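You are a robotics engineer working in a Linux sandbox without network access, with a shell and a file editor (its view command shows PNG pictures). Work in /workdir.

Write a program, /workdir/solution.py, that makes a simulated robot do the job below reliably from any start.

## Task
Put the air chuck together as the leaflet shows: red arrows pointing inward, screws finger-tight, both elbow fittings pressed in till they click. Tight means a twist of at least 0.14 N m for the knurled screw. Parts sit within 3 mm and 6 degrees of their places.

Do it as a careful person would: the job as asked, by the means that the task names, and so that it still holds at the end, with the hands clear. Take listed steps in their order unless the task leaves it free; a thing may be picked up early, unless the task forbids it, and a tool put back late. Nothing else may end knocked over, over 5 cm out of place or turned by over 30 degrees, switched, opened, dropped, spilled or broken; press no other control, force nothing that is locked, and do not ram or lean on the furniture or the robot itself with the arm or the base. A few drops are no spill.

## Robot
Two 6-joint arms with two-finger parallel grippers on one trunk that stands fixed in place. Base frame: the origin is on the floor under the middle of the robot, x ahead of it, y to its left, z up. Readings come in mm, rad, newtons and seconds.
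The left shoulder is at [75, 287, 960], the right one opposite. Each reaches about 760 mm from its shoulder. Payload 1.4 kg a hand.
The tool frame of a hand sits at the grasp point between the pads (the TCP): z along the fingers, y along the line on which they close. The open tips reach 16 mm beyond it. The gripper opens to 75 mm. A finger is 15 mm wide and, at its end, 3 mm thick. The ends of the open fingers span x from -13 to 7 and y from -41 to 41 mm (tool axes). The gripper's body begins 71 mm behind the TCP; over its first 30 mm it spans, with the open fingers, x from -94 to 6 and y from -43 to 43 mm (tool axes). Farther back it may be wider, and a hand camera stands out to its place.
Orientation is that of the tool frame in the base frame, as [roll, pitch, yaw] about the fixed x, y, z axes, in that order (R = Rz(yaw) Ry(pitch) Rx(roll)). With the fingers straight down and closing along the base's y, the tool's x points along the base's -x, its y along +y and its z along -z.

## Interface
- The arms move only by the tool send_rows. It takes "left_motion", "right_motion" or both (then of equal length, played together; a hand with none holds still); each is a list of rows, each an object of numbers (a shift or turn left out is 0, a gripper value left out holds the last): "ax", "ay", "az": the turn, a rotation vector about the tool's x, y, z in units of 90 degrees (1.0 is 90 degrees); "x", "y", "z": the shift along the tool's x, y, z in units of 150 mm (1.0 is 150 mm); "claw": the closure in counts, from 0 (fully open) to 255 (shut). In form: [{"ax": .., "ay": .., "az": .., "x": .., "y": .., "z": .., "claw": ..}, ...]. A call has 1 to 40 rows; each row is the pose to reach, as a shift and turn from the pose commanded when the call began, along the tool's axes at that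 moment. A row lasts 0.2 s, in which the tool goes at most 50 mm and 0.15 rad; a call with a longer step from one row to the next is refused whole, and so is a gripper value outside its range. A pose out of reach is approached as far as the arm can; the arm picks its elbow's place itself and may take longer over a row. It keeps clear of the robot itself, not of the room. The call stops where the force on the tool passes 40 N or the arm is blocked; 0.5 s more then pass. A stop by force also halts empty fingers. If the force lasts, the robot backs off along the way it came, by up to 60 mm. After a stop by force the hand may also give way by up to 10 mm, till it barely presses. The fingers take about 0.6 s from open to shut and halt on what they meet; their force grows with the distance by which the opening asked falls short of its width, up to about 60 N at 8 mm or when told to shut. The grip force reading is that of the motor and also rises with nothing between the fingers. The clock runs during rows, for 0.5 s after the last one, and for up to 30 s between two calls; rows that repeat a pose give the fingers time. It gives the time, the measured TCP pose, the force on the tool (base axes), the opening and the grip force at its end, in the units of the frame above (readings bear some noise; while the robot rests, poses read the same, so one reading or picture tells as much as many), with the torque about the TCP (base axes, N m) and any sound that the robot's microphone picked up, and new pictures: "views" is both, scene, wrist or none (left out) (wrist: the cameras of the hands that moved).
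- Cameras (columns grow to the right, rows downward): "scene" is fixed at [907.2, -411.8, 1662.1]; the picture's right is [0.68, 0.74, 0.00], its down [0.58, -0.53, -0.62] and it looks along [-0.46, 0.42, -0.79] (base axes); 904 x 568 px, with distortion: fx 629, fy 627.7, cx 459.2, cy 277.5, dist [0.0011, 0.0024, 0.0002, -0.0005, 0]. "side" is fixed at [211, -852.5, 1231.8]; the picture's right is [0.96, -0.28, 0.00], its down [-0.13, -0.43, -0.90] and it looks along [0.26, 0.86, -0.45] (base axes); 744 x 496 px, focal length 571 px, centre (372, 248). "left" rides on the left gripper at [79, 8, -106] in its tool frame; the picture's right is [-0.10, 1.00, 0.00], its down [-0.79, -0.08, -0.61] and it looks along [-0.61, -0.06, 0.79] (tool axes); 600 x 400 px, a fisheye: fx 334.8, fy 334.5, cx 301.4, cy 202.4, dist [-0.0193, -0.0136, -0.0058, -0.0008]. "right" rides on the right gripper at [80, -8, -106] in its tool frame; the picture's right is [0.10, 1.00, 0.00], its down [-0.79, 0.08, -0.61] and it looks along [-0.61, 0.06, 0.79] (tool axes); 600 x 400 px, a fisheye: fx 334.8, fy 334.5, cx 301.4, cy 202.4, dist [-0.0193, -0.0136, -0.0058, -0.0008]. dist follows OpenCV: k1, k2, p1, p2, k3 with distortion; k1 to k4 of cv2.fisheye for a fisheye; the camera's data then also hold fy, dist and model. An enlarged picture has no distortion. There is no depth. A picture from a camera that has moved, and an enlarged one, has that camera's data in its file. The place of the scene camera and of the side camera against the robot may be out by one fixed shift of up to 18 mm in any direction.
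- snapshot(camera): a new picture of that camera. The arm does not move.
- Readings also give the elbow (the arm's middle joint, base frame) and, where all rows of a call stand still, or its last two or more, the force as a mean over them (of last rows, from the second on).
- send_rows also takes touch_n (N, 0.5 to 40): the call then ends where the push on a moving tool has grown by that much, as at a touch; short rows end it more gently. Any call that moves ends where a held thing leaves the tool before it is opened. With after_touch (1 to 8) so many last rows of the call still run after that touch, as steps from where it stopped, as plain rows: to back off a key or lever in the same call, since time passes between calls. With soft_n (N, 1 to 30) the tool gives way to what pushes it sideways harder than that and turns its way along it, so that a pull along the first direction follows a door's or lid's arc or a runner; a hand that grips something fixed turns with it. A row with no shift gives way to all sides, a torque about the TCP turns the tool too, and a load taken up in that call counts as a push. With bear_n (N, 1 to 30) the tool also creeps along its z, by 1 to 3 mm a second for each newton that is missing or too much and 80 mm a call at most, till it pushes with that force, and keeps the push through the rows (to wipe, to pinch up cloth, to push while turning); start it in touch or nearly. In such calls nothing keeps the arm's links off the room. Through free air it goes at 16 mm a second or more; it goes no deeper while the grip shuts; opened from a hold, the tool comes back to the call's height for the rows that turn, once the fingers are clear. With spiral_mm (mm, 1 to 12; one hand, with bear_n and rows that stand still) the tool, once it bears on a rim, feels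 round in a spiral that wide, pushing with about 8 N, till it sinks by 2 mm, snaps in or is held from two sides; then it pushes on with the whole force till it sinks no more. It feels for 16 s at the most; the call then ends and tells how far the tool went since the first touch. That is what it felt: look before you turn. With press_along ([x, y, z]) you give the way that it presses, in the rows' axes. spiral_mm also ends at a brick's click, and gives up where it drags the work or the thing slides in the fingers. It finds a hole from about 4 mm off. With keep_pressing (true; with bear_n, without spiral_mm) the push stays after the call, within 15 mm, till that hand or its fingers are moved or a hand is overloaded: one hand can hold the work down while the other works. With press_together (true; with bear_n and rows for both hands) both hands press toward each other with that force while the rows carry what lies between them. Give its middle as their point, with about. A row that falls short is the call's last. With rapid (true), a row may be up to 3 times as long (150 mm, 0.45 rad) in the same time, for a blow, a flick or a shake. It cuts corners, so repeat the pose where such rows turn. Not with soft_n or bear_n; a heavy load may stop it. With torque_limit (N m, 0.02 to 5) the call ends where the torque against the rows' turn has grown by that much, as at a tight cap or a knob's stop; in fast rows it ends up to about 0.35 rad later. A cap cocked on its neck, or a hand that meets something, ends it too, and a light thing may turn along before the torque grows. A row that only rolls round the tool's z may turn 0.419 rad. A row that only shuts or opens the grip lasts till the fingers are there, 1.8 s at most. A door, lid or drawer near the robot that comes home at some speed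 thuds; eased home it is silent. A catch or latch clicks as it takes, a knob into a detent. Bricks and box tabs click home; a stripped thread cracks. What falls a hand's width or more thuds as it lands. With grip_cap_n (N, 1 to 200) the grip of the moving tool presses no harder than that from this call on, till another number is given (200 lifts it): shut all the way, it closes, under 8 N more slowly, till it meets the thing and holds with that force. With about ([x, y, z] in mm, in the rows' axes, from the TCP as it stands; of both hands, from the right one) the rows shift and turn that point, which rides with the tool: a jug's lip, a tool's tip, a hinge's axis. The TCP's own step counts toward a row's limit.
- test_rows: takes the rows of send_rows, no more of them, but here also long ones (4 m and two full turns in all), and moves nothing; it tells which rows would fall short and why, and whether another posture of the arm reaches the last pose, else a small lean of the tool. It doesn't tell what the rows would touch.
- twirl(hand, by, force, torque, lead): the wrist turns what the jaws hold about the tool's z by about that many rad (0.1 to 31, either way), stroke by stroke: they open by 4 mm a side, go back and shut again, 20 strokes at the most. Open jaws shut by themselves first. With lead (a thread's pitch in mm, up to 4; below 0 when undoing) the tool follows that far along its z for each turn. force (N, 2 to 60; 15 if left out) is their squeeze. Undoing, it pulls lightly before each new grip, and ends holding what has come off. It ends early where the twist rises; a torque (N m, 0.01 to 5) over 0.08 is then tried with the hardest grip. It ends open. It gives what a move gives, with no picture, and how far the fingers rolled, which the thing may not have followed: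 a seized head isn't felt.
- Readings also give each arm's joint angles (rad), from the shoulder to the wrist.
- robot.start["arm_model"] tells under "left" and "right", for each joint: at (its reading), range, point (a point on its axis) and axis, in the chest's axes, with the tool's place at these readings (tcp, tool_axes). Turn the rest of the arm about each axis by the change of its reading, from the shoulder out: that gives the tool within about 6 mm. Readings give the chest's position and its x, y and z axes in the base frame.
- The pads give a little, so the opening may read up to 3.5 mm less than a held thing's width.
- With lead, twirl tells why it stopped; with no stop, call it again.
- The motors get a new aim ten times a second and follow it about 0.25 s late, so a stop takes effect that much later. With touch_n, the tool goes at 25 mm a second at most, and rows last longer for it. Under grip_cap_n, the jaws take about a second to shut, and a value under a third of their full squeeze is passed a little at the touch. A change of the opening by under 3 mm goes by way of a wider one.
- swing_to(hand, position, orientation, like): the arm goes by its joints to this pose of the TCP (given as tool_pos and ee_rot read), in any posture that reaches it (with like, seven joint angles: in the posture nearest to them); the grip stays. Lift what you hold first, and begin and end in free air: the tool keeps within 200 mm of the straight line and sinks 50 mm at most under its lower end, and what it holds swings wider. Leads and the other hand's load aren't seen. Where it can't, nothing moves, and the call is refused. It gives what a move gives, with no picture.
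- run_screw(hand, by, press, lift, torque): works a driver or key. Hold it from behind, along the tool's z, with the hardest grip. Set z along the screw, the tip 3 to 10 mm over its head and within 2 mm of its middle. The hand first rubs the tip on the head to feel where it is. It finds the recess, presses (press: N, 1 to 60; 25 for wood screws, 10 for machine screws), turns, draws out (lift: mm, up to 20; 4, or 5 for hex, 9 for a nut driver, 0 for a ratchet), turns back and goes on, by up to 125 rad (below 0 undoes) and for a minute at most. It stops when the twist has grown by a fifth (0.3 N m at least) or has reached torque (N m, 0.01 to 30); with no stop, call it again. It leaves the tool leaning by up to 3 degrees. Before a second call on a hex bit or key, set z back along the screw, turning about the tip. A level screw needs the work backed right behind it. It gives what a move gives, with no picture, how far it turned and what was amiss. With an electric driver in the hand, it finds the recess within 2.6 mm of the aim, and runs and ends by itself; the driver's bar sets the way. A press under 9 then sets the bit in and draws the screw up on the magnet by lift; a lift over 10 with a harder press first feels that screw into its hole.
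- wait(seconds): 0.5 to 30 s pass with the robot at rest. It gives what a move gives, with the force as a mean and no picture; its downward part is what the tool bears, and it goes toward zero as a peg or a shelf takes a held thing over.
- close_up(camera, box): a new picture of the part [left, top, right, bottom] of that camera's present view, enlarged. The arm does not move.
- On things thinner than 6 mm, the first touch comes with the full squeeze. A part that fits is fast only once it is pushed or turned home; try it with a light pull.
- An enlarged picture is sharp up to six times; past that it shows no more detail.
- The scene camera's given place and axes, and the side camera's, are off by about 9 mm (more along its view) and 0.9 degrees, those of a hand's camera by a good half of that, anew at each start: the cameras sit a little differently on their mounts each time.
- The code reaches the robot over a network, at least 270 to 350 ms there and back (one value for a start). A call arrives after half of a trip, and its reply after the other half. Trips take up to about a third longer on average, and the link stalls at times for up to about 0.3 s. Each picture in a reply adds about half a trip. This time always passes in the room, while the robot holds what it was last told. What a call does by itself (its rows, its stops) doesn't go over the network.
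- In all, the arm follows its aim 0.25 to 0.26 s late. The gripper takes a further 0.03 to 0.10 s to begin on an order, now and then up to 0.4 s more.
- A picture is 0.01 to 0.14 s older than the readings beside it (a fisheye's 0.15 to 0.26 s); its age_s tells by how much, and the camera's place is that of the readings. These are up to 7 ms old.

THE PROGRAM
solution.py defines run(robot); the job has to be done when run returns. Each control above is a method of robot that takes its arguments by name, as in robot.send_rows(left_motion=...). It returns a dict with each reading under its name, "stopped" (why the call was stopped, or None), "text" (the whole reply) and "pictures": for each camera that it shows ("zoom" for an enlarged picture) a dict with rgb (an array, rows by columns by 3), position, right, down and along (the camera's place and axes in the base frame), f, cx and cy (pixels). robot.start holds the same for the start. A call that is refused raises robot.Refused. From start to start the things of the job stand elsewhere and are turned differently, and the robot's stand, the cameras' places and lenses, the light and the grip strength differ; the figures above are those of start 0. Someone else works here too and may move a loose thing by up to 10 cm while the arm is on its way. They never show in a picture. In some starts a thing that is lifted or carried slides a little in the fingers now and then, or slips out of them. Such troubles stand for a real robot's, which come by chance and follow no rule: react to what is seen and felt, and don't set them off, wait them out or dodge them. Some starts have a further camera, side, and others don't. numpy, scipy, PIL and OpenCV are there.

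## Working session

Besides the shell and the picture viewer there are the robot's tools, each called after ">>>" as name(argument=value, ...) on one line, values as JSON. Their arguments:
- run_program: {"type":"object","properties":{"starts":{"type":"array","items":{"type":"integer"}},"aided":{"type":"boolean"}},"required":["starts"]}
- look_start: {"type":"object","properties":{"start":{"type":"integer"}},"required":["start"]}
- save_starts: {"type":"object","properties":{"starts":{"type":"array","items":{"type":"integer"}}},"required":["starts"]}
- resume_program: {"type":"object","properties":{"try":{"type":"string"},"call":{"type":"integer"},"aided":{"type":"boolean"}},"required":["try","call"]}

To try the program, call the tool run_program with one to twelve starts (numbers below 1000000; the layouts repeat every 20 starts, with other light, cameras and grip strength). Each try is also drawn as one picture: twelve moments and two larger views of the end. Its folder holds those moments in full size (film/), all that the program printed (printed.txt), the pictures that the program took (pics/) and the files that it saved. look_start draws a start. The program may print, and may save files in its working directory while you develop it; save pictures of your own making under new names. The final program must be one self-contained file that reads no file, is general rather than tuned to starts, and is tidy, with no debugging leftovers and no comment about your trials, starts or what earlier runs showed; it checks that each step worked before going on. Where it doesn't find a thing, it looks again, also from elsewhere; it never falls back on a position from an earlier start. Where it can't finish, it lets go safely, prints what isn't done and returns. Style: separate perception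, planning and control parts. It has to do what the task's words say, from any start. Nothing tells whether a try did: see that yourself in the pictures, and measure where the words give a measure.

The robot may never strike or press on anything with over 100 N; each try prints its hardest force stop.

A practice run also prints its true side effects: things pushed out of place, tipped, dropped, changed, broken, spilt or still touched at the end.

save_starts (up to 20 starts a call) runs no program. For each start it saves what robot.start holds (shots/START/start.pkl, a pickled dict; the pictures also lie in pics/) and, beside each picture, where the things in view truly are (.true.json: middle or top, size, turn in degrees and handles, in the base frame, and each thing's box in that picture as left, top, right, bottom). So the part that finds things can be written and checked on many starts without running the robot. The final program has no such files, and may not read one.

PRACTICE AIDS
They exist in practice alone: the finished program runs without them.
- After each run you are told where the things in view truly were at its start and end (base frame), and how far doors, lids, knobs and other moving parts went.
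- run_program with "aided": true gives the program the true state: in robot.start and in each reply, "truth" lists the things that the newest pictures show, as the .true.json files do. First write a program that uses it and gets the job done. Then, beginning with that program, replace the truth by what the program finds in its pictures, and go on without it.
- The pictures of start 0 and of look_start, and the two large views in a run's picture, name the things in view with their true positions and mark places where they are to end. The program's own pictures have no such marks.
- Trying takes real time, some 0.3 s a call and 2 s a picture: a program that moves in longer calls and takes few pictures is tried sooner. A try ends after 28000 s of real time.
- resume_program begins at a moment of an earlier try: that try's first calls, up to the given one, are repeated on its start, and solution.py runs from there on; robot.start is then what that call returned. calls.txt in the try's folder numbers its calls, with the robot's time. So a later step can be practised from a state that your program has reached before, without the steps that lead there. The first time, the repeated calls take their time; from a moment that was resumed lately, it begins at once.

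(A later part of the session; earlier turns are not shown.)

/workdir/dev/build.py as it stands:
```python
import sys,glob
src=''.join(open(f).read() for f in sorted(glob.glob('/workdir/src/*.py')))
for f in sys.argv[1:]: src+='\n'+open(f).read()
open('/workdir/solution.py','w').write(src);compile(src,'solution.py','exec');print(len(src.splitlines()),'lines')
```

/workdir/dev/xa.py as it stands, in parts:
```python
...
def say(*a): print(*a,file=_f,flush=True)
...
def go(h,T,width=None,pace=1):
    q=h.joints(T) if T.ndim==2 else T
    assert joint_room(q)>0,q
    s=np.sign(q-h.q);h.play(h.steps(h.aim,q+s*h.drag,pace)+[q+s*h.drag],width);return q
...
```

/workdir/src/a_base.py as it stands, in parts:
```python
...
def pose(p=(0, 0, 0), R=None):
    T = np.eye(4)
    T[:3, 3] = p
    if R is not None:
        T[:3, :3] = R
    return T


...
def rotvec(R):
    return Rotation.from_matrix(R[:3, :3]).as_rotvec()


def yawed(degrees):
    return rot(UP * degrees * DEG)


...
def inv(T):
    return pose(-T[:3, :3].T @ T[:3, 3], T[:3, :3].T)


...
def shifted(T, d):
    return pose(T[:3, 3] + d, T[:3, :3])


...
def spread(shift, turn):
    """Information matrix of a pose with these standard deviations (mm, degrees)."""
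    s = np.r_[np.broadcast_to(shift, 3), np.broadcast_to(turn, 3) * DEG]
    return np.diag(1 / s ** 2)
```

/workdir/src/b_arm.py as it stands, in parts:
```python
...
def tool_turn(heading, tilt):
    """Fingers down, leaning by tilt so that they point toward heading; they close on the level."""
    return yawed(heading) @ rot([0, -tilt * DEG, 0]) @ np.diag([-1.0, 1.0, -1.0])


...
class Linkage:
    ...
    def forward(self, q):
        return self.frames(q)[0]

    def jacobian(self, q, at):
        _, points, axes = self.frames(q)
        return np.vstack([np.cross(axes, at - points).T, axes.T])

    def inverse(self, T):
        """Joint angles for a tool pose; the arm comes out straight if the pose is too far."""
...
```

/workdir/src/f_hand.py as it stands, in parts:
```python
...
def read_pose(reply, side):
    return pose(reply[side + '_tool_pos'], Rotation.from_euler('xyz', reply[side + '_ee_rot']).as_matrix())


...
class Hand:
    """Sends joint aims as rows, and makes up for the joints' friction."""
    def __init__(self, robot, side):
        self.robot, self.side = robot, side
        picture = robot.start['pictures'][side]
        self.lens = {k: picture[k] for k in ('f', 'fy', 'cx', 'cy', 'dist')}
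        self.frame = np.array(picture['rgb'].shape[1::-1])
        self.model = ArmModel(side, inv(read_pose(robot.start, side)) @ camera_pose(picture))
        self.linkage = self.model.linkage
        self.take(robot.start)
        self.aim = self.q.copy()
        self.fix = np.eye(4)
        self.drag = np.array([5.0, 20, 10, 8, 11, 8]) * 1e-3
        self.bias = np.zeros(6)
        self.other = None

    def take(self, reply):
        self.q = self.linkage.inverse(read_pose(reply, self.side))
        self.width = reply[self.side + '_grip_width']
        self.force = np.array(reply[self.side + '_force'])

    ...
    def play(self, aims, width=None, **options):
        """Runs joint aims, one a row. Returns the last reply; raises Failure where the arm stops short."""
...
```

```bash
cd /workdir && cat runs/009_start1/log.txt | tr -s ' '
```

```text
q0 [0.55 1. 0.79 0.8 1.58 0.02]
arr ik [ 3.14 -0.73 9.66 -5.38 3.49 4.25] raw [ 2. 1. 7. -3. 2. 3.] pos [-1.51 -0.76 -2.39]
same ik [ 0.44 -2.03 9.46 -1.98 -0.64 1.09] raw [ 0. -0. 7. -0. 0. 2.] pos [-1.51 0.44 -1.89]
same ik [ 0.66 -0.67 6.11 0.02 -0.52 1.28] raw [ 0. -0. 7. -0. 0. 2.] pos [-1.41 0.24 -1.69]
same ik [ 0.66 -0.67 5.71 0.42 -0.52 1.28] raw [ 0. -0. 5. -0. 0. 2.] pos [-1.41 0.24 -1.59]
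same ik [ 0.66 -3.3 10.95 -4.18 0.04 2.12] raw [ 0. -0. 5. -0. 0. 2.] pos [-1.31 0.24 -1.49]
wait ik [ 0.73 -2.32 8.71 -2.92 0.07 2.17] raw [ 0. -0. 5. -0. 0. 2.] pos [-1.21 0.14 -1.39]
wait ik [ 0.85 -0.37 5.03 -1.19 0.13 2.28] raw [ 0. -0. 5. -0. 0. 2.] pos [-1.01 -0.06 -1.39]
wait ik [0.91 0.62 2.77 0.08 0.16 2.33] raw [ 0. -0. 4. -0. 0. 2.] pos [-0.91 -0.16 -1.29]
j1 3 ik [ 2.51 -1.07 4.71 -1.17 -0.02 1.98] raw [ 2. -0. 4. -0. 0. 3.] pos [-1.41 -0.96 -0.89]
j1 6 ik [ 3.24 -1.46 4.99 -2.07 -0.65 0.87] raw [ 4. -0. 2. -0. 0. 2.] pos [-1.51 -1.46 -0.69]
j1 9 ik [ 4.18 -1.78 5.6 -2.35 -0.17 1.67] raw [ 4. -0. 4. -0. 0. 2.] pos [-1.81 -1.86 -0.69]
j1 12 ik [ 6.89 1.22 -1.19 2.42 -0.85 0.59] raw [ 7. -0. 4. -0. 0. 2.] pos [-2.51 -3.36 -0.49]
j1 15 ik [10.76 -1.58 4.37 -2.33 -0.36 1.3 ] raw [11. -0. 4. -0. 0. 2.] pos [-3.61 -5.26 -0.39]
j1 30 ik [26.7 -1.33 3.89 -2.09 0.12 2.1 ] raw [26. -0. 4. -2. 0. 2.] pos [ -8.51 -13.06 -0.39]
j1 45 ik [39.96 -0.99 1.68 -0.22 -0.26 1.47] raw [40. -2. 4. -2. 0. 2.] pos [-12.71 -19.56 0.01]
j1 0 ik [ 5.71 0.62 0.23 -0.36 0.8 1.26] raw [ 5. 1. 2. -0. 0. 2.] pos [-1.71 -2.76 -0.39]
j6 10 ik [ 5.5 0.96 -1.21 0.71 -0.49 1.08] raw [ 5. -0. 2. -0. 0. 2.] pos [-1.71 -2.86 -0.19]
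j6 20 ik [ 5.27 1.24 -1.73 0.94 1.08 12.03] raw [ 5. -0. 2. -0. 0. 12.] pos [-1.71 -2.96 -0.19]
j6 0 ik [ 4.03 2.1 -3.65 4.03 1.33 7.57] raw [ 4. 1. -0. 2. 2. 7.] pos [-1.51 -1.96 -0.29]
j3 10 ik [4.12 0.36 7.65 2.47 1.15 7.78] raw [ 4. -0. 11. 2. 0. 7.] pos [-3.31 -0.96 -2.99]
j3 20 ik [ 3.89 0.55 13.71 3.22 0.83 7.7 ] raw [ 4. 1. 14. 4. 2. 7.] pos [-4.61 -0.06 -5.19]
j3 30 ik [ 4.15 -1.91 32.74 -6.35 0.76 8.04] raw [ 4. -0. 30. -3. 2. 7.] pos [-6.41 0.84 -9.39]
j3 40 ik [ 4.01 -2.2 49.14 -8.43 0.91 2.01] raw [ 4. -0. 47. -5. 0. 2.] pos [ -9.11 2.94 -14.49]
j3 20 ik [ 4.62 1.06 23.58 -0.11 2.22 1.49] raw [ 4. 1. 25. -0. 2. 2.] pos [-5.91 0.84 -8.49]
j3 0 ik [ 2.02 0.01 12.01 0.44 -0.5 1.68] raw [ 2. 1. 12. 2. 0. 2.] pos [-3.11 0.34 -4.09]
j3 -20 ik [ 3.13 0.81 -25.29 4.01 2.83 2.18] raw [ 2. 1. -24. 4. 2. 2.] pos [ 3.19 -3.66 7.81]
j3 -30 ik [ 2.77 0.39 -23.31 2.39 0.64 1.87] raw [ 2. 1. -24. 4. 0. 2.] pos [ 3.09 -3.76 7.51]
j3 0 ik [ 2.77 -2.48 12.4 -9.41 1.64 1.31] raw [ 2. -0. 11. -9. 0. 2.] pos [-1.11 -0.96 -1.99]
j4 5 ik [ 1.8 0.55 6.41 -4.5 -0.38 1.36] raw [ 2. -0. 11. -7. 0. 2.] pos [-1.01 -0.76 -2.09]
j4 10 ik [ 4.08 -0.42 8.72 2.21 1.77 1.71] raw [ 4. -0. 9. 4. 2. 2.] pos [-3.21 -0.56 -2.89]
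j4 15 ik [ 2.34 1.68 2.75 17.08 1.64 2.08] raw [ 2. -0. 7. 14. 0. 0.] pos [-4.61 1.44 -3.29]
j4 20 ik [ 2.69 -1.48 9.36 11.63 1.37 1.49] raw [ 2. -0. 9. 12. 0. 2.] pos [-4.71 1.24 -3.29]
j4 25 ik [ 1.45 0.68 7.99 24.81 -0.03 -0.29] raw [ 2. -0. 11. 23. 0. 0.] pos [-6.91 3.24 -5.09]
j4 10 ik [ 1.87 -0.14 1.61 17.04 1.48 1.64] raw [ 2. -0. 2. 16. 0. 2.] pos [-4.11 1.44 -1.89]
j4 0 ik [ 2.99 -0.28 1.06 11.72 0.98 0.79] raw [ 2. -0. 4. 11. 2. 2.] pos [-3.31 0.14 -1.19]
j4 -10 ik [ 1.25 0.18 0.43 2.85 -0.69 0.91] raw [ 0. -0. 2. 4. 0. 2.] pos [-1.11 -0.36 -0.49]
j4 -15 ik [ 2.07 0.14 -2.32 -2.31 1.91 1.5 ] raw [ 2. -0. -2. -2. 0. 2.] pos [ 0.39 -1.36 0.91]
j4 0 ik [ 1.54 -0.68 5.98 -9.84 -0.36 1.05] raw [ 2. -0. 7. -10. 0. 2.] pos [ 0.29 -1.36 -0.79]
q0 [0.29 0.42 1.82 0.72 1.57 0.02]
arr ik [-2.65 -8.45 9.95 -5.93 -2.39 4.41] raw [-4. -8. 10. -7. -4. 3.] pos [-0.97 0.65 0.55]
same ik [-1.96 -7.34 9.2 -5.23 -0.66 3.13] raw [-2. -8. 10. -5. -1. 1.] pos [-0.97 0.75 0.35]
same ik [-1.94 -8.18 10.43 -6.62 -0.64 3.14] raw [-2. -8. 10. -5. -1. 1.] pos [-0.97 0.75 0.35]
same ik [-1.94 -8.18 10.43 -6.62 -0.64 3.14] raw [-2. -8. 9. -5. -1. 1.] pos [-0.97 0.75 0.35]
same ik [-2.02 -7.85 9.95 -6.47 -0.65 3.07] raw [-2. -8. 9. -5. -1. 1.] pos [-0.87 0.75 0.35]
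wait ik [-2.02 -8.01 9.74 -6.11 -0.65 3.07] raw [-2. -8. 9. -5. -1. 1.] pos [-0.87 0.75 0.45]
wait ik [-2.09 -7.68 9.26 -5.96 -0.66 2.99] raw [-2. -8. 9. -5. -1. 1.] pos [-0.77 0.75 0.45]
wait ik [-2.09 -7.68 9.26 -5.96 -0.66 2.99] raw [-2. -8. 9. -5. -1. 1.] pos [-0.77 0.75 0.45]
j1 3 ik [-0.17 -8.08 9.85 -6.15 -1.06 0.95] raw [-1. -8. 9. -7. -1. 1.] pos [-1.07 0.15 0.45]
j1 6 ik [ 0.98 -8.02 9.77 -6.12 -1.03 1.1 ] raw [ 1. -7. 9. -5. -1. 1.] pos [-1.17 -0.25 0.45]
j1 9 ik [ 3.81 -6.04 3.81 -0.14 -0.92 1.92] raw [ 3. -7. 5. -1. -1. 1.] pos [-1.07 -1.35 1.15]
j1 12 ik [ 5.25 -5.71 3.77 -0.43 -1.03 1.38] raw [ 5. -7. 5. -1. -1. 0.] pos [-1.17 -1.85 1.05]
j1 15 ik [ 8.15 -6.06 4.72 -2.04 -1.21 0.29] raw [ 8. -7. 5. -1. -1. 1.] pos [-1.37 -2.85 0.95]
j1 30 ik [24.78 -6.04 4.68 -1.02 -1.11 0.92] raw [24. -7. 5. -1. -2. 1.] pos [-3.37 -8.45 0.95]
j1 45 ik [39.07 -7.26 6.47 -2.58 -1.03 1.2 ] raw [40. -7. 5. -3. -2. 0.] pos [ -5.07 -13.25 0.95]
j1 0 ik [ 2.77 -6.62 5.54 -2.3 -1.47 -1.07] raw [ 3. -5. 5. -1. -1. 0.] pos [-0.97 -0.95 0.95]
j6 10 ik [ 2.96 -6.53 5.4 -2.25 -1.06 1.09] raw [ 3. -5. 5. -1. -1. 1.] pos [-0.97 -1.05 0.95]
j6 20 ik [ 2.29 -6.39 5.21 -2.23 -1.49 9.27] raw [ 3. -5. 5. -1. -1. 8.] pos [-0.97 -1.25 0.95]
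j6 0 ik [ 1.56 -5.51 3.92 -0.79 -1.71 -2.25] raw [ 1. -5. 5. -1. -2. -2.] pos [-0.77 -0.55 0.95]
j3 10 ik [ 1.31 -6.34 7.72 -2.77 -1.78 -2.49] raw [ 1. -5. 7. -1. -1. -2.] pos [-1.47 -0.25 0.35]
j3 20 ik [ 0.85 -4.55 17.38 -0.22 -2.15 -2.89] raw [ 1. -5. 19. -1. -1. -2.] pos [-5.47 1.05 -2.45]
j3 30 ik [ 1.05 -5.71 23.5 -1.15 -0.84 -1.7 ] raw [ 1. -5. 23. -1. -1. -2.] pos [-7.17 1.65 -3.45]
j3 40 ik [ 1.13 -4.36 34.6 0.4 -1.28 -2.56] raw [ 1. -5. 37. -1. -1. -2.] pos [-11.47 2.85 -6.35]
j3 20 ik [ 1.44 -5.21 34.9 -1.06 -1.19 -2.25] raw [ 1. -5. 35. -1. -1. -2.] pos [-11.17 2.65 -6.15]
j3 0 ik [ 1.97 -4.92 14.82 -0.24 0.29 -1.81] raw [ 1. -5. 16. -1. -1. -2.] pos [-4.57 0.75 -1.75]
j3 -20 ik [ 0.77 -4.98 -10.14 -0.27 -1.6 -3.08] raw [ 1. -5. -9. -1. -1. -2.] pos [ 3.83 -1.55 4.05]
j3 -30 ik [ 2.14 -5.59 -25.13 -1.65 -0.97 -1.81] raw [ 3. -5. -25. -3. -1. -2.] pos [ 9.03 -3.55 7.85]
j3 0 ik [ 1.66 -5.3 1.05 -4.09 0.43 -2.17] raw [ 1. -5. 2. -5. -1. -2.] pos [ 1.03 -0.75 1.55]
j4 5 ik [ 0.58 -5.6 1.94 -4.72 -1.78 -3.24] raw [ 1. -5. 2. -5. -1. -2.] pos [ 0.93 -0.65 1.45]
j4 10 ik [ 0.31 -5.5 0.87 0.25 -1.53 -1.52] raw [ 1. -5. 2. 0. -1. -2.] pos [ 0.13 -0.35 1.65]
j4 15 ik [ 0.14 -4.83 -0.13 3.58 -1.63 -1.68] raw [ 1. -5. 2. 2. -1. -2.] pos [-0.37 -0.15 1.65]
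j4 20 ik [ 3.4 -6.19 3.13 7.69 -0.89 -2.38] raw [ 3. -5. 3. 7. -1. -2.] pos [-2.57 -0.55 1.35]
j4 25 ik [ 1.56 -4.85 2.06 12.42 -0.78 -2.21] raw [ 1. -5. 3. 13. -1. -2.] pos [-3.27 0.35 1.15]
j4 10 ik [ 1.22 -4.62 1.72 12.53 -0.84 -2.54] raw [ 1. -5. 3. 13. -1. -2.] pos [-3.17 0.45 1.15]
j4 0 ik [ 0.82 -5.09 2.84 7.88 -1.01 -2.95] raw [ 1. -5. 3. 7. -1. -2.] pos [-2.37 0.35 1.05]
j4 -10 ik [ 1.13 -4.69 1.88 -3.58 -1.72 -2.69] raw [ 1. -5. 3. -5. -1. -2.] pos [ 0.53 -0.75 1.15]
j4 -15 ik [ 1.65 -4.33 1.8 -3.85 -1.62 -2.18] raw [ 1. -5. 3. -5. -1. -2.] pos [ 0.53 -0.95 1.05]
j4 0 ik [ 1.17 -4.45 2.38 -2.31 -1.37 -0.68] raw [ 1. -5. 3. -1. -1. -2.] pos [ 0.03 -0.65 0.95]
```

```bash
cd /workdir && python - <<'E'
p='/workdir/src/f_hand.py';s=open(p).read()
s=s.replace("""        self.q = self.linkage.inverse(read_pose(reply, self.side))
""","""        \"\"\"Joint angles from the coarse joint readings and the finer pose reading together.\"\"\"
        q, read = np.delete(reply[self.side + '_joint angles'], 2), read_pose(reply, self.side)
        T = self.linkage.forward(q)
        J, W = self.linkage.jacobian(q, T[:3, 3]), spread(0.08, 0.07)
        error = np.r_[read[:3, 3] - T[:3, 3], rotvec(read @ inv(T))]
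        self.q = q + np.linalg.solve(J.T @ W @ J + np.eye(6) / 0.0007 ** 2, J.T @ W @ error)
""")
s=s.replace("        self.aim = self.q.copy()\n        self.fix","        self.aim = self.linkage.inverse(read_pose(robot.start, side))\n        self.fix")
open(p,'w').write(s)
E
cat > dev/x2.py <<'E'
def exp(robot):
    L,R=Hand(robot,'left'),Hand(robot,'right');L.other,R.other=R,L
    go(R,pose((380,-300,960),tool_turn(0,0)))
    for T0,hd in((pose((564,0,850),tool_turn(-30,30)),-30),(pose((400,200,830),tool_turn(-15,10)),-15)):
        q0=L.linkage.inverse(T0);Y=yawed(hd)
        def rep(tag): say(tag,'dq',((L.q-q0)*1e3).round(1),'strain',(L.strain*1e3).round(1),'rad/lat/z',Y.T@(L.linkage.forward(L.q)[:3,3]-T0[:3,3]))
        for H,n in((20,3),(20,8),(8,2),(8,5)):
            q1=L.linkage.inverse(shifted(T0,[0,0,H]));go(L,q1);s=np.sign(q0-q1)*[0,1,1,1,0,0];say('H',H,n,(q0-q1)*1e3)
            for i in range(5):
                up=[q1-s*L.drag]*2+[q1]
                dn=[L.linkage.inverse(shifted(T0,[0,0,z]))+s*L.drag for z in np.linspace(H,0,n+1)]
                L.play(up+dn+[dn[-1]]+[q0+s*L.drag*.3]);rep(' ')
        for j,amp in((0,.015),(4,.03),(3,.03)):
            e=np.eye(6)[j]
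            for d in(0,1,2,3,1,0):
                k=d*1e-3*(1 if j==0 else 3)
                L.play([q0-e*(amp+L.drag)]*2+[q0+e*(k+L.drag-amp*u) for u in(.75,.5,.25,0,0)]+[q0+e*(k+L.drag*.5)]);rep('j%d %.0f'%(j+1,k*1e3))
E
python dev/build.py dev/xa.py dev/x2.py
```

```text
752 lines
```

>>> run_program(starts=[1])

```text
start 1: the program ran to its end; ended at 229 s after 85 calls; force stops 0; side effects: none; picture: runs/010_start1/film.png
truly, at the start (base frame, mm): green spring middle [385.0, 437.0, 768.0], turned -84.0 degrees; green spring middle [391.0, 383.0, 768.0], turned -84.0 degrees; green spring middle [397.0, 328.0, 768.0], turned -84.0 degrees; bronze piston middle [587.0, 424.0, 748.0], turned -84.0 degrees; wedge slide middle [427.0, 271.0, 764.0], turned 10.0 degrees; wedge slide middle [433.0, 219.0, 764.0], turned 2.0 degrees; red seal ring middle [633.0, 262.0, 757.0], turned -93.0 degrees; chuck cover middle [606.0, -246.0, 759.0], turned -91.0 degrees; locating block middle [388.0, -222.0, 769.0], turned 11.0 degrees; locating block middle [394.0, -266.0, 769.0], turned 5.0 degrees; locating block middle [400.0, -310.0, 769.0], turned 11.0 degrees; locating block middle [406.0, -353.0, 770.0], turned 5.0 degrees; knurled screw middle [446.0, -229.0, 761.0], turned -82.0 degrees; knurled screw middle [455.0, -299.0, 761.0], turned -82.0 degrees; knurled screw middle [465.0, -368.0, 761.0], turned -82.0 degrees; knurled screw middle [475.0, -437.0, 761.0], turned -82.0 degrees
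truly, at the end (base frame, mm): green spring middle [385.0, 437.0, 768.0], turned -84.0 degrees; green spring middle [391.0, 383.0, 768.0], turned -84.0 degrees; green spring middle [397.0, 328.0, 768.0], turned -84.0 degrees; bronze piston middle [587.0, 424.0, 748.0], turned -84.0 degrees; wedge slide middle [427.0, 271.0, 764.0], turned 10.0 degrees; wedge slide middle [433.0, 219.0, 764.0], turned 2.0 degrees; red seal ring middle [633.0, 262.0, 757.0], turned -93.0 degrees; chuck cover middle [606.0, -246.0, 759.0], turned -91.0 degrees; locating block middle [388.0, -222.0, 769.0], turned 11.0 degrees; locating block middle [394.0, -266.0, 769.0], turned 5.0 degrees; locating block middle [400.0, -310.0, 769.0], turned 11.0 degrees; locating block middle [406.0, -353.0, 770.0], turned 5.0 degrees; knurled screw middle [446.0, -229.0, 761.0], turned -82.0 degrees; knurled screw middle [455.0, -299.0, 761.0], turned -82.0 degrees; knurled screw middle [465.0, -368.0, 761.0], turned -82.0 degrees; knurled screw middle [475.0, -437.0, 761.0], turned -82.0 degrees
```

```bash
cd /workdir && cat runs/010_start1/log.txt | tr -s ' '
```

```text
H 20 3 [ 0. -3.35 85.77 -82.42 0. 0. ]
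 dq [ 2.7 -0.6 18.8 -11. -7.2 -0.7] strain [ -2.7 -5.4 -15.8 8.6 7.2 0.7] rad/lat/z [-1.9 -2.73 -5. ]
 dq [ 2.7 1.2 -2.4 7.8 -4. -0.7] strain [ -2.7 -7.2 5.4 -10.2 4. 0.7] rad/lat/z [-1.39 -2.2 -0.5 ]
 dq [ 2.6 -4.3 14.9 -1.6 -2.3 -0.2] strain [ -2.6 -1.7 -11.9 -0.8 2.3 0.2] rad/lat/z [-2.72 -1.83 -2.42]
 dq [ 1.2 -2.7 12.3 -3.3 -4.1 -0.5] strain [-1.2 -3.3 -9.3 0.9 4.1 0.5] rad/lat/z [-1.87 -1.32 -2.31]
 dq [ 2. -4.8 13.7 -4.5 -3.9 -0.7] strain [ -2. -1.2 -10.7 2.1 3.9 0.7] rad/lat/z [-1.7 -1.74 -1.48]
H 20 8 [ 0. -3.35 85.77 -82.42 0. 0. ]
 dq [ 0.3 -5.4 9. -3.3 0.3 1.7] strain [-0.3 -0.6 -6. 0.9 -0.3 -1.7] rad/lat/z [-0.77 -0.16 0.33]
 dq [ 1.2 -7.4 9.6 -2.4 1.5 1.4] strain [-1.2 1.4 -6.6 0. -1.5 -1.4] rad/lat/z [-0.89 -0.5 1.21]
 dq [ 0.9 -9.2 4.6 -1.4 1.8 1.7] strain [-0.9 3.2 -1.6 -1. -1.8 -1.7] rad/lat/z [ 0.25 -0.3 3.81]
 dq [ 1.7 -0. 7.9 0.7 1.9 1.6] strain [-1.7 -6. -4.9 -3.1 -1.9 -1.6] rad/lat/z [-2.04 -0.69 -2.68]
 dq [ 1.6 -5.1 8.2 -0.8 1.9 1.5] strain [-1.6 -0.9 -5.2 -1.6 -1.9 -1.5] rad/lat/z [-1.2 -0.68 0.22]
H 8 2 [ 0. 0.34 31.07 -31.41 0. 0. ]
 dq [ 0.9 2.8 7.1 -0.4 -2.2 -2.3] strain [-0.9 3.2 -4.1 -2. 2.2 2.3] rad/lat/z [-1.91 -0.79 -3.91]
 dq [ 0.2 1.1 8.1 -1.7 -0.4 -2.7] strain [-0.2 4.9 -5.1 -0.7 0.4 2.7] rad/lat/z [-1.66 -0.06 -3.2 ]
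 dq [-0.1 7.9 -5.7 8.9 0.1 -0.4] strain [ 0.1 -1.9 8.7 -11.3 -0.1 0.4] rad/lat/z [-1.6 0.08 -3.32]
 dq [-0.4 4.3 10.4 -7.4 -1.4 -0.5] strain [ 0.4 1.7 -7.4 5. 1.4 0.5] rad/lat/z [-1.25 0.05 -5.3 ]
 dq [ 1.2 3.1 13.6 -8.1 -0. -0.5] strain [ -1.2 2.9 -10.6 5.7 0. 0.5] rad/lat/z [-1.71 -0.64 -5.6 ]
H 8 5 [ 0. 0.34 31.07 -31.41 0. 0. ]
 dq [-0.4 6. 7.7 -1.8 1.9 -0.5] strain [ 0.4 0. -4.7 -0.6 -1.9 0.5] rad/lat/z [-2.09 0.62 -5.81]
 dq [ -1.3 1.1 19.8 -13.7 1.6 -0.6] strain [ 1.3 4.9 -16.8 11.3 -1.6 0.6] rad/lat/z [-1.67 1.07 -6.12]
 dq [ 0.7 2.4 7. 2.6 3.2 -0.2] strain [-0.7 3.6 -4. -5. -3.2 0.2] rad/lat/z [-2.54 0.16 -3.92]
 dq [ 0.2 6.8 -0.2 7.6 3. -0.3] strain [ -0.2 -0.8 3.2 -10. -3. 0.3] rad/lat/z [-2.46 0.45 -4.38]
 dq [ 1.8 2.2 8.9 -1.3 4.4 -0.4] strain [-1.8 3.8 -5.9 -1.1 -4.4 0.4] rad/lat/z [-2.07 -0.24 -4.12]
j1 0 dq [ 0.3 3. 2.6 0.8 1.8 -0.3] strain [ 2.2 -3. -2.6 -0.8 -1.8 0.3] rad/lat/z [-1.12 0.17 -2.6 ]
j1 1 dq [ 0.7 0.6 14.7 -8.8 1.8 -0.2] strain [ 2.8 -0.6 -14.7 8.8 -1.8 0.2] rad/lat/z [-1.53 -0.07 -4.52]
j1 2 dq [ 3.1 0.3 18.9 -11.3 0. -2.2] strain [ 1.4 -0.3 -18.9 11.3 -0. 2.2] rad/lat/z [-1.96 -1.67 -5.57]
j1 3 dq [ 4.8 1.2 16.4 -9.4 0.2 -0.8] strain [ 0.7 -1.2 -16.4 9.4 -0.2 0.8] rad/lat/z [-1.93 -2.72 -5.4 ]
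j1 1 dq [ 2.7 0.8 11.6 -6. 0.2 -2.1] strain [ 0.8 -0.8 -11.6 6. -0.2 2.1] rad/lat/z [-1.48 -1.43 -3.81]
j1 0 dq [ 1.3 0.7 11.7 -5.7 -0. -2.4] strain [ 1.2 -0.7 -11.7 5.7 0. 2.4] rad/lat/z [-1.55 -0.67 -3.82]
j5 0 dq [ 0.9 1.8 5. -1.1 2.2 -2.1] strain [-0.9 -1.8 -5. 1.1 3.3 2.1] rad/lat/z [-1.12 -0.06 -2.58]
j5 3 dq [ 0.3 1.2 16.5 -4.4 2.8 -2.2] strain [ -0.3 -1.2 -16.5 4.4 5.7 2.2] rad/lat/z [-3.04 0.46 -5.79]
j5 6 dq [1.1 1. 6.2 0.3 3.2 1.4] strain [-1.1 -1. -6.2 -0.3 8.3 -1.4] rad/lat/z [-1.67 -0.14 -2.69]
j5 9 dq [ 0.8 0.5 4.5 -1.8 10.2 -0.2] strain [-0.8 -0.5 -4.5 1.8 4.3 0.2] rad/lat/z [-0.69 1.22 -1.62]
j5 3 dq [-0.5 0.7 11.6 -8. 0.2 -0.5] strain [ 0.5 -0.7 -11.6 8. 8.3 0.5] rad/lat/z [-0.99 0.33 -3.61]
j5 0 dq [ 0.2 0.5 4.5 -0.7 -3.7 -0.7] strain [-0.2 -0.5 -4.5 0.7 9.2 0.7] rad/lat/z [-0.98 -0.68 -1.73]
j4 0 dq [ 0. -0.6 14.8 -6. -4.1 -0.8] strain [ -0. 0.6 -14.8 10. 4.1 0.8] rad/lat/z [-2.07 -0.62 -4.1 ]
j4 3 dq [-0.1 -0.4 16.8 -4.1 -3.8 -2.3] strain [ 0.1 0.4 -16.8 11.1 3.8 2.3] rad/lat/z [-2.99 -0.44 -4.99]
j4 6 dq [-0.2 0.3 11.2 -2. -2.2 -2.3] strain [ 0.2 -0.3 -11.2 12. 2.2 2.3] rad/lat/z [-2.24 -0.14 -3.73]
j4 9 dq [ 0.5 0.1 6.2 9.9 -1.8 -2.2] strain [-0.5 -0.1 -6.2 3.1 1.8 2.2] rad/lat/z [-3.77 -0.45 -2.92]
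j4 3 dq [ 0.3 2.6 6.5 6. -2. -2.2] strain [-0.3 -2.6 -6.5 1. 2. 2.2] rad/lat/z [-3.22 -0.36 -4.11]
j4 0 dq [ 0.1 1.5 7.8 -8. -0.3 -0.8] strain [-0.1 -1.5 -7.8 12. 0.3 0.8] rad/lat/z [-0.18 -0.11 -2.8 ]
H 20 3 [ 0. 34.56 37.36 -71.91 0. 0. ]
 dq [0.9 5.9 4.6 0.4 2.8 1.1] strain [-0.9 0.1 -1.6 -2.8 -2.8 -1.1] rad/lat/z [-2.56 0.15 -2.95]
 dq [0.1 5.2 4. 0.6 1.5 1.3] strain [-0.1 0.8 -1. -3. -1.5 -1.3] rad/lat/z [-2.28 0.21 -2.59]
 dq [-1.3 5.2 4.4 0.8 1.3 1. ] strain [ 1.3 0.8 -1.4 -3.2 -1.3 -1. ] rad/lat/z [-2.48 0.68 -2.69]
 dq [-0.4 5.3 2.5 3.6 1. 1.3] strain [ 0.4 0.7 0.5 -6. -1. -1.3] rad/lat/z [-2.47 0.31 -2.28]
 dq [0.4 5.5 0.3 6.4 1.3 1.4] strain [-0.4 0.5 2.7 -8.8 -1.3 -1.4] rad/lat/z [-2.39 0.08 -1.89]
H 20 8 [ 0. 34.56 37.36 -71.91 0. 0. ]
 dq [ 1.6 4.3 4.2 2.1 2.9 -1.9] strain [-1.6 1.7 -1.2 -4.5 -2.9 1.9] rad/lat/z [-2.6 0.05 -2.33]
 dq [-0.4 4.2 3.8 1.9 0.9 -1.9] strain [ 0.4 1.8 -0.8 -4.3 -0.9 1.9] rad/lat/z [-2.41 0.42 -2.23]
 dq [ 1. 6. 4.4 1.5 1.1 -2.1] strain [-1. -0. -1.4 -3.9 -1.1 2.1] rad/lat/z [-2.78 -0.02 -2.95]
 dq [ 1.2 6.8 3.1 2.5 1. -2.1] strain [-1.2 -0.8 -0.1 -4.9 -1. 2.1] rad/lat/z [-2.65 -0.09 -2.92]
 dq [-0.4 6.4 6. -0.9 0.9 -1.9] strain [ 0.4 -0.4 -3. -1.5 -0.9 1.9] rad/lat/z [-2.82 0.42 -3.43]
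H 8 2 [ 0. 14.41 14.23 -28.64 0. 0. ]
 dq [ 0. 1.5 8. -2.5 -2.1 3.2] strain [-0. 4.5 -5. 0.1 2.1 -3.2] rad/lat/z [-2.53 -0.44 -2.23]
 dq [-2.1 6.6 4.2 -3.3 -1.8 1.1] strain [ 2.1 -0.6 -1.2 0.9 1.8 -1.1] rad/lat/z [-1.57 0.41 -3.1 ]
 dq [ 1.7 3.8 6.9 -1. -0.8 3.4] strain [-1.7 2.2 -3.9 -1.4 0.8 -3.4] rad/lat/z [-2.8 -0.81 -2.77]
 dq [-2. 6.3 2.5 -0.6 -0.9 2.6] strain [ 2. -0.3 0.5 -1.8 0.9 -2.6] rad/lat/z [-1.58 0.49 -2.64]
 dq [ 1.4 5. 6.1 -1.2 -0.6 3.2] strain [-1.4 1. -3.1 -1.2 0.6 -3.2] rad/lat/z [-2.64 -0.67 -3. ]
H 8 5 [ 0. 14.41 14.23 -28.64 0. 0. ]
 dq [-0.6 3.4 6.6 0.7 3. -2. ] strain [ 0.6 2.6 -3.6 -3.1 -3. 2. ] rad/lat/z [-3.04 0.86 -2.57]
 dq [ 1.4 5.4 3.4 2.7 2.9 -1.8] strain [-1.4 0.6 -0.4 -5.1 -2.9 1.8] rad/lat/z [-2.61 0.15 -2.51]
 dq [-0.6 10.2 -0.1 4. 3. -2. ] strain [ 0.6 -4.2 3.1 -6.4 -3. 2. ] rad/lat/z [-2.29 0.85 -3.39]
 dq [ 1. 6.9 -0.3 6.1 3.1 -2.2] strain [-1. -0.9 3.3 -8.5 -3.1 2.2] rad/lat/z [-2.26 0.32 -2.21]
 dq [ 1.1 6.6 1.1 4. 3. -1.6] strain [-1.1 -0.6 1.9 -6.4 -3. 1.6] rad/lat/z [-2.25 0.25 -2.42]
j1 0 dq [-0. 6.4 1. 4.1 1.5 0. ] strain [ 2.5 -6.4 -1. -4.1 -1.5 -0. ] rad/lat/z [-2.19 0.32 -2.33]
j1 1 dq [ 0.7 6.4 1. 4.1 1.3 -0.2] strain [ 2.8 -6.4 -1. -4.1 -1.3 0.2] rad/lat/z [-2.2 0.02 -2.33]
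j1 2 dq [ 2.3 6.8 0.3 4.5 1.4 -0.2] strain [ 2.2 -6.8 -0.3 -4.5 -1.4 0.2] rad/lat/z [-2.11 -0.5 -2.31]
j1 3 dq [3.7 6.6 0.2 4.6 1.6 0.2] strain [ 1.8 -6.6 -0.2 -4.6 -1.6 -0.2] rad/lat/z [-2.08 -1.02 -2.22]
j1 1 dq [ 2.1 6.7 -0.1 4.4 1.5 0.1] strain [ 1.4 -6.7 0.1 -4.4 -1.5 -0.1] rad/lat/z [-1.94 -0.45 -2.22]
j1 0 dq [ 0.4 6.5 -0.2 4.4 1.3 0.2] strain [ 2.1 -6.5 0.2 -4.4 -1.3 -0.2] rad/lat/z [-1.87 0.1 -2.13]
j5 0 dq [-0.5 6.6 -0.3 4.3 -4.1 0. ] strain [ 0.5 -6.6 0.3 -4.3 9.6 -0. ] rad/lat/z [-1.82 -0.47 -2.12]
j5 3 dq [ 1.2 6. -0.6 4.6 5.1 -0.1] strain [-1.2 -6. 0.6 -4.6 3.4 0.1] rad/lat/z [-1.67 0.49 -1.85]
j5 6 dq [-0. 5.6 -0.5 4.5 4.8 0.2] strain [ 0. -5.6 0.5 -4.5 6.7 -0.2] rad/lat/z [-1.63 0.84 -1.76]
j5 9 dq [-3.7 5.8 -0.3 3.5 12.1 -0. ] strain [ 3.7 -5.8 0.3 -3.5 2.4 0. ] rad/lat/z [-1.44 3.36 -1.86]
j5 3 dq [-0.5 6.6 -0.3 4.3 -0.8 -2. ] strain [ 0.5 -6.6 0.3 -4.3 9.3 2. ] rad/lat/z [-1.79 0.16 -2.12]
j5 0 dq [-1.6 5.9 -0.1 3.5 0.9 -1.7] strain [ 1.6 -5.9 0.1 -3.5 4.6 1.7] rad/lat/z [-1.58 0.85 -1.95]
j4 0 dq [-0.6 6.5 -0.8 -6.1 0.6 -0. ] strain [ 0.6 -6.5 0.8 10.1 -0.6 0. ] rad/lat/z [ 0.95 0.27 -2.01]
j4 3 dq [-2. 5.6 1.3 -5.5 0.6 -1.9] strain [ 2. -5.6 -1.3 12.5 -0.6 1.9] rad/lat/z [ 0.14 0.88 -2.17]
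j4 6 dq [-2.8 6. 1.6 1.5 -0.4 -1.9] strain [ 2.8 -6. -1.6 8.5 0.4 1.9] rad/lat/z [-1.71 1.06 -2.35]
j4 9 dq [-1.2 4.9 1.8 6.1 1.3 -0.2] strain [ 1.2 -4.9 -1.8 6.9 -1.3 0.2] rad/lat/z [-2.77 0.69 -2. ]
j4 3 dq [ 0. 5.2 2.2 2.2 0.9 -0.3] strain [-0. -5.2 -2.2 4.8 -0.9 0.3] rad/lat/z [-2. 0.21 -2.19]
j4 0 dq [-2.9 5. 1.9 -5.7 -0.6 -1.9] strain [ 2.9 -5. -1.9 9.7 0.6 1.9] rad/lat/z [ 0.04 1.02 -2.11]
```

```bash
cd /workdir; ls; ls src dev; wc -l src/* dev/*.py
```

```text
dev
pics
runs
shots
solution.py
src
start0
dev:
S.py
build.py
chuck0.py
chuckd.pkl
chuckviews.pkl
exp.py
kin.py
kin0.py
ld.py
lib0.py
m0.png
m1.png
mont.py
obs.pkl
parfit.py
pf.py
r1.py
r2.py
r3.py
rect.py
t.png
t1.py
t2.png
t2.py
t3.py
t4.py
t5.py
t6.py
t7.py
tile.py
tipsd.pkl
v1.py
v2.py
v3.py
v4.py
x1.py
x2.py
xa.py

src:
a_base.py
b_arm.py
c_track.py
d_shapes.py
f_hand.py
   88 src/a_base.py
  171 src/b_arm.py
  190 src/c_track.py
  133 src/d_shapes.py
   94 src/f_hand.py
   21 dev/S.py
    4 dev/build.py
   71 dev/chuck0.py
   28 dev/exp.py
   27 dev/kin.py
   27 dev/kin0.py
   13 dev/ld.py
   30 dev/lib0.py
   16 dev/mont.py
   36 dev/parfit.py
   27 dev/pf.py
   22 dev/r1.py
   19 dev/r2.py
   12 dev/r3.py
   22 dev/rect.py
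    8 dev/t1.py
   13 dev/t2.py
   15 dev/t3.py
   15 dev/t4.py
   11 dev/t5.py
   29 dev/t6.py
   14 dev/t7.py
   18 dev/tile.py
    6 dev/v1.py
   14 dev/v2.py
   23 dev/v3.py
   19 dev/v4.py
   22 dev/x1.py
   17 dev/x2.py
   57 dev/xa.py
 1332 total
```

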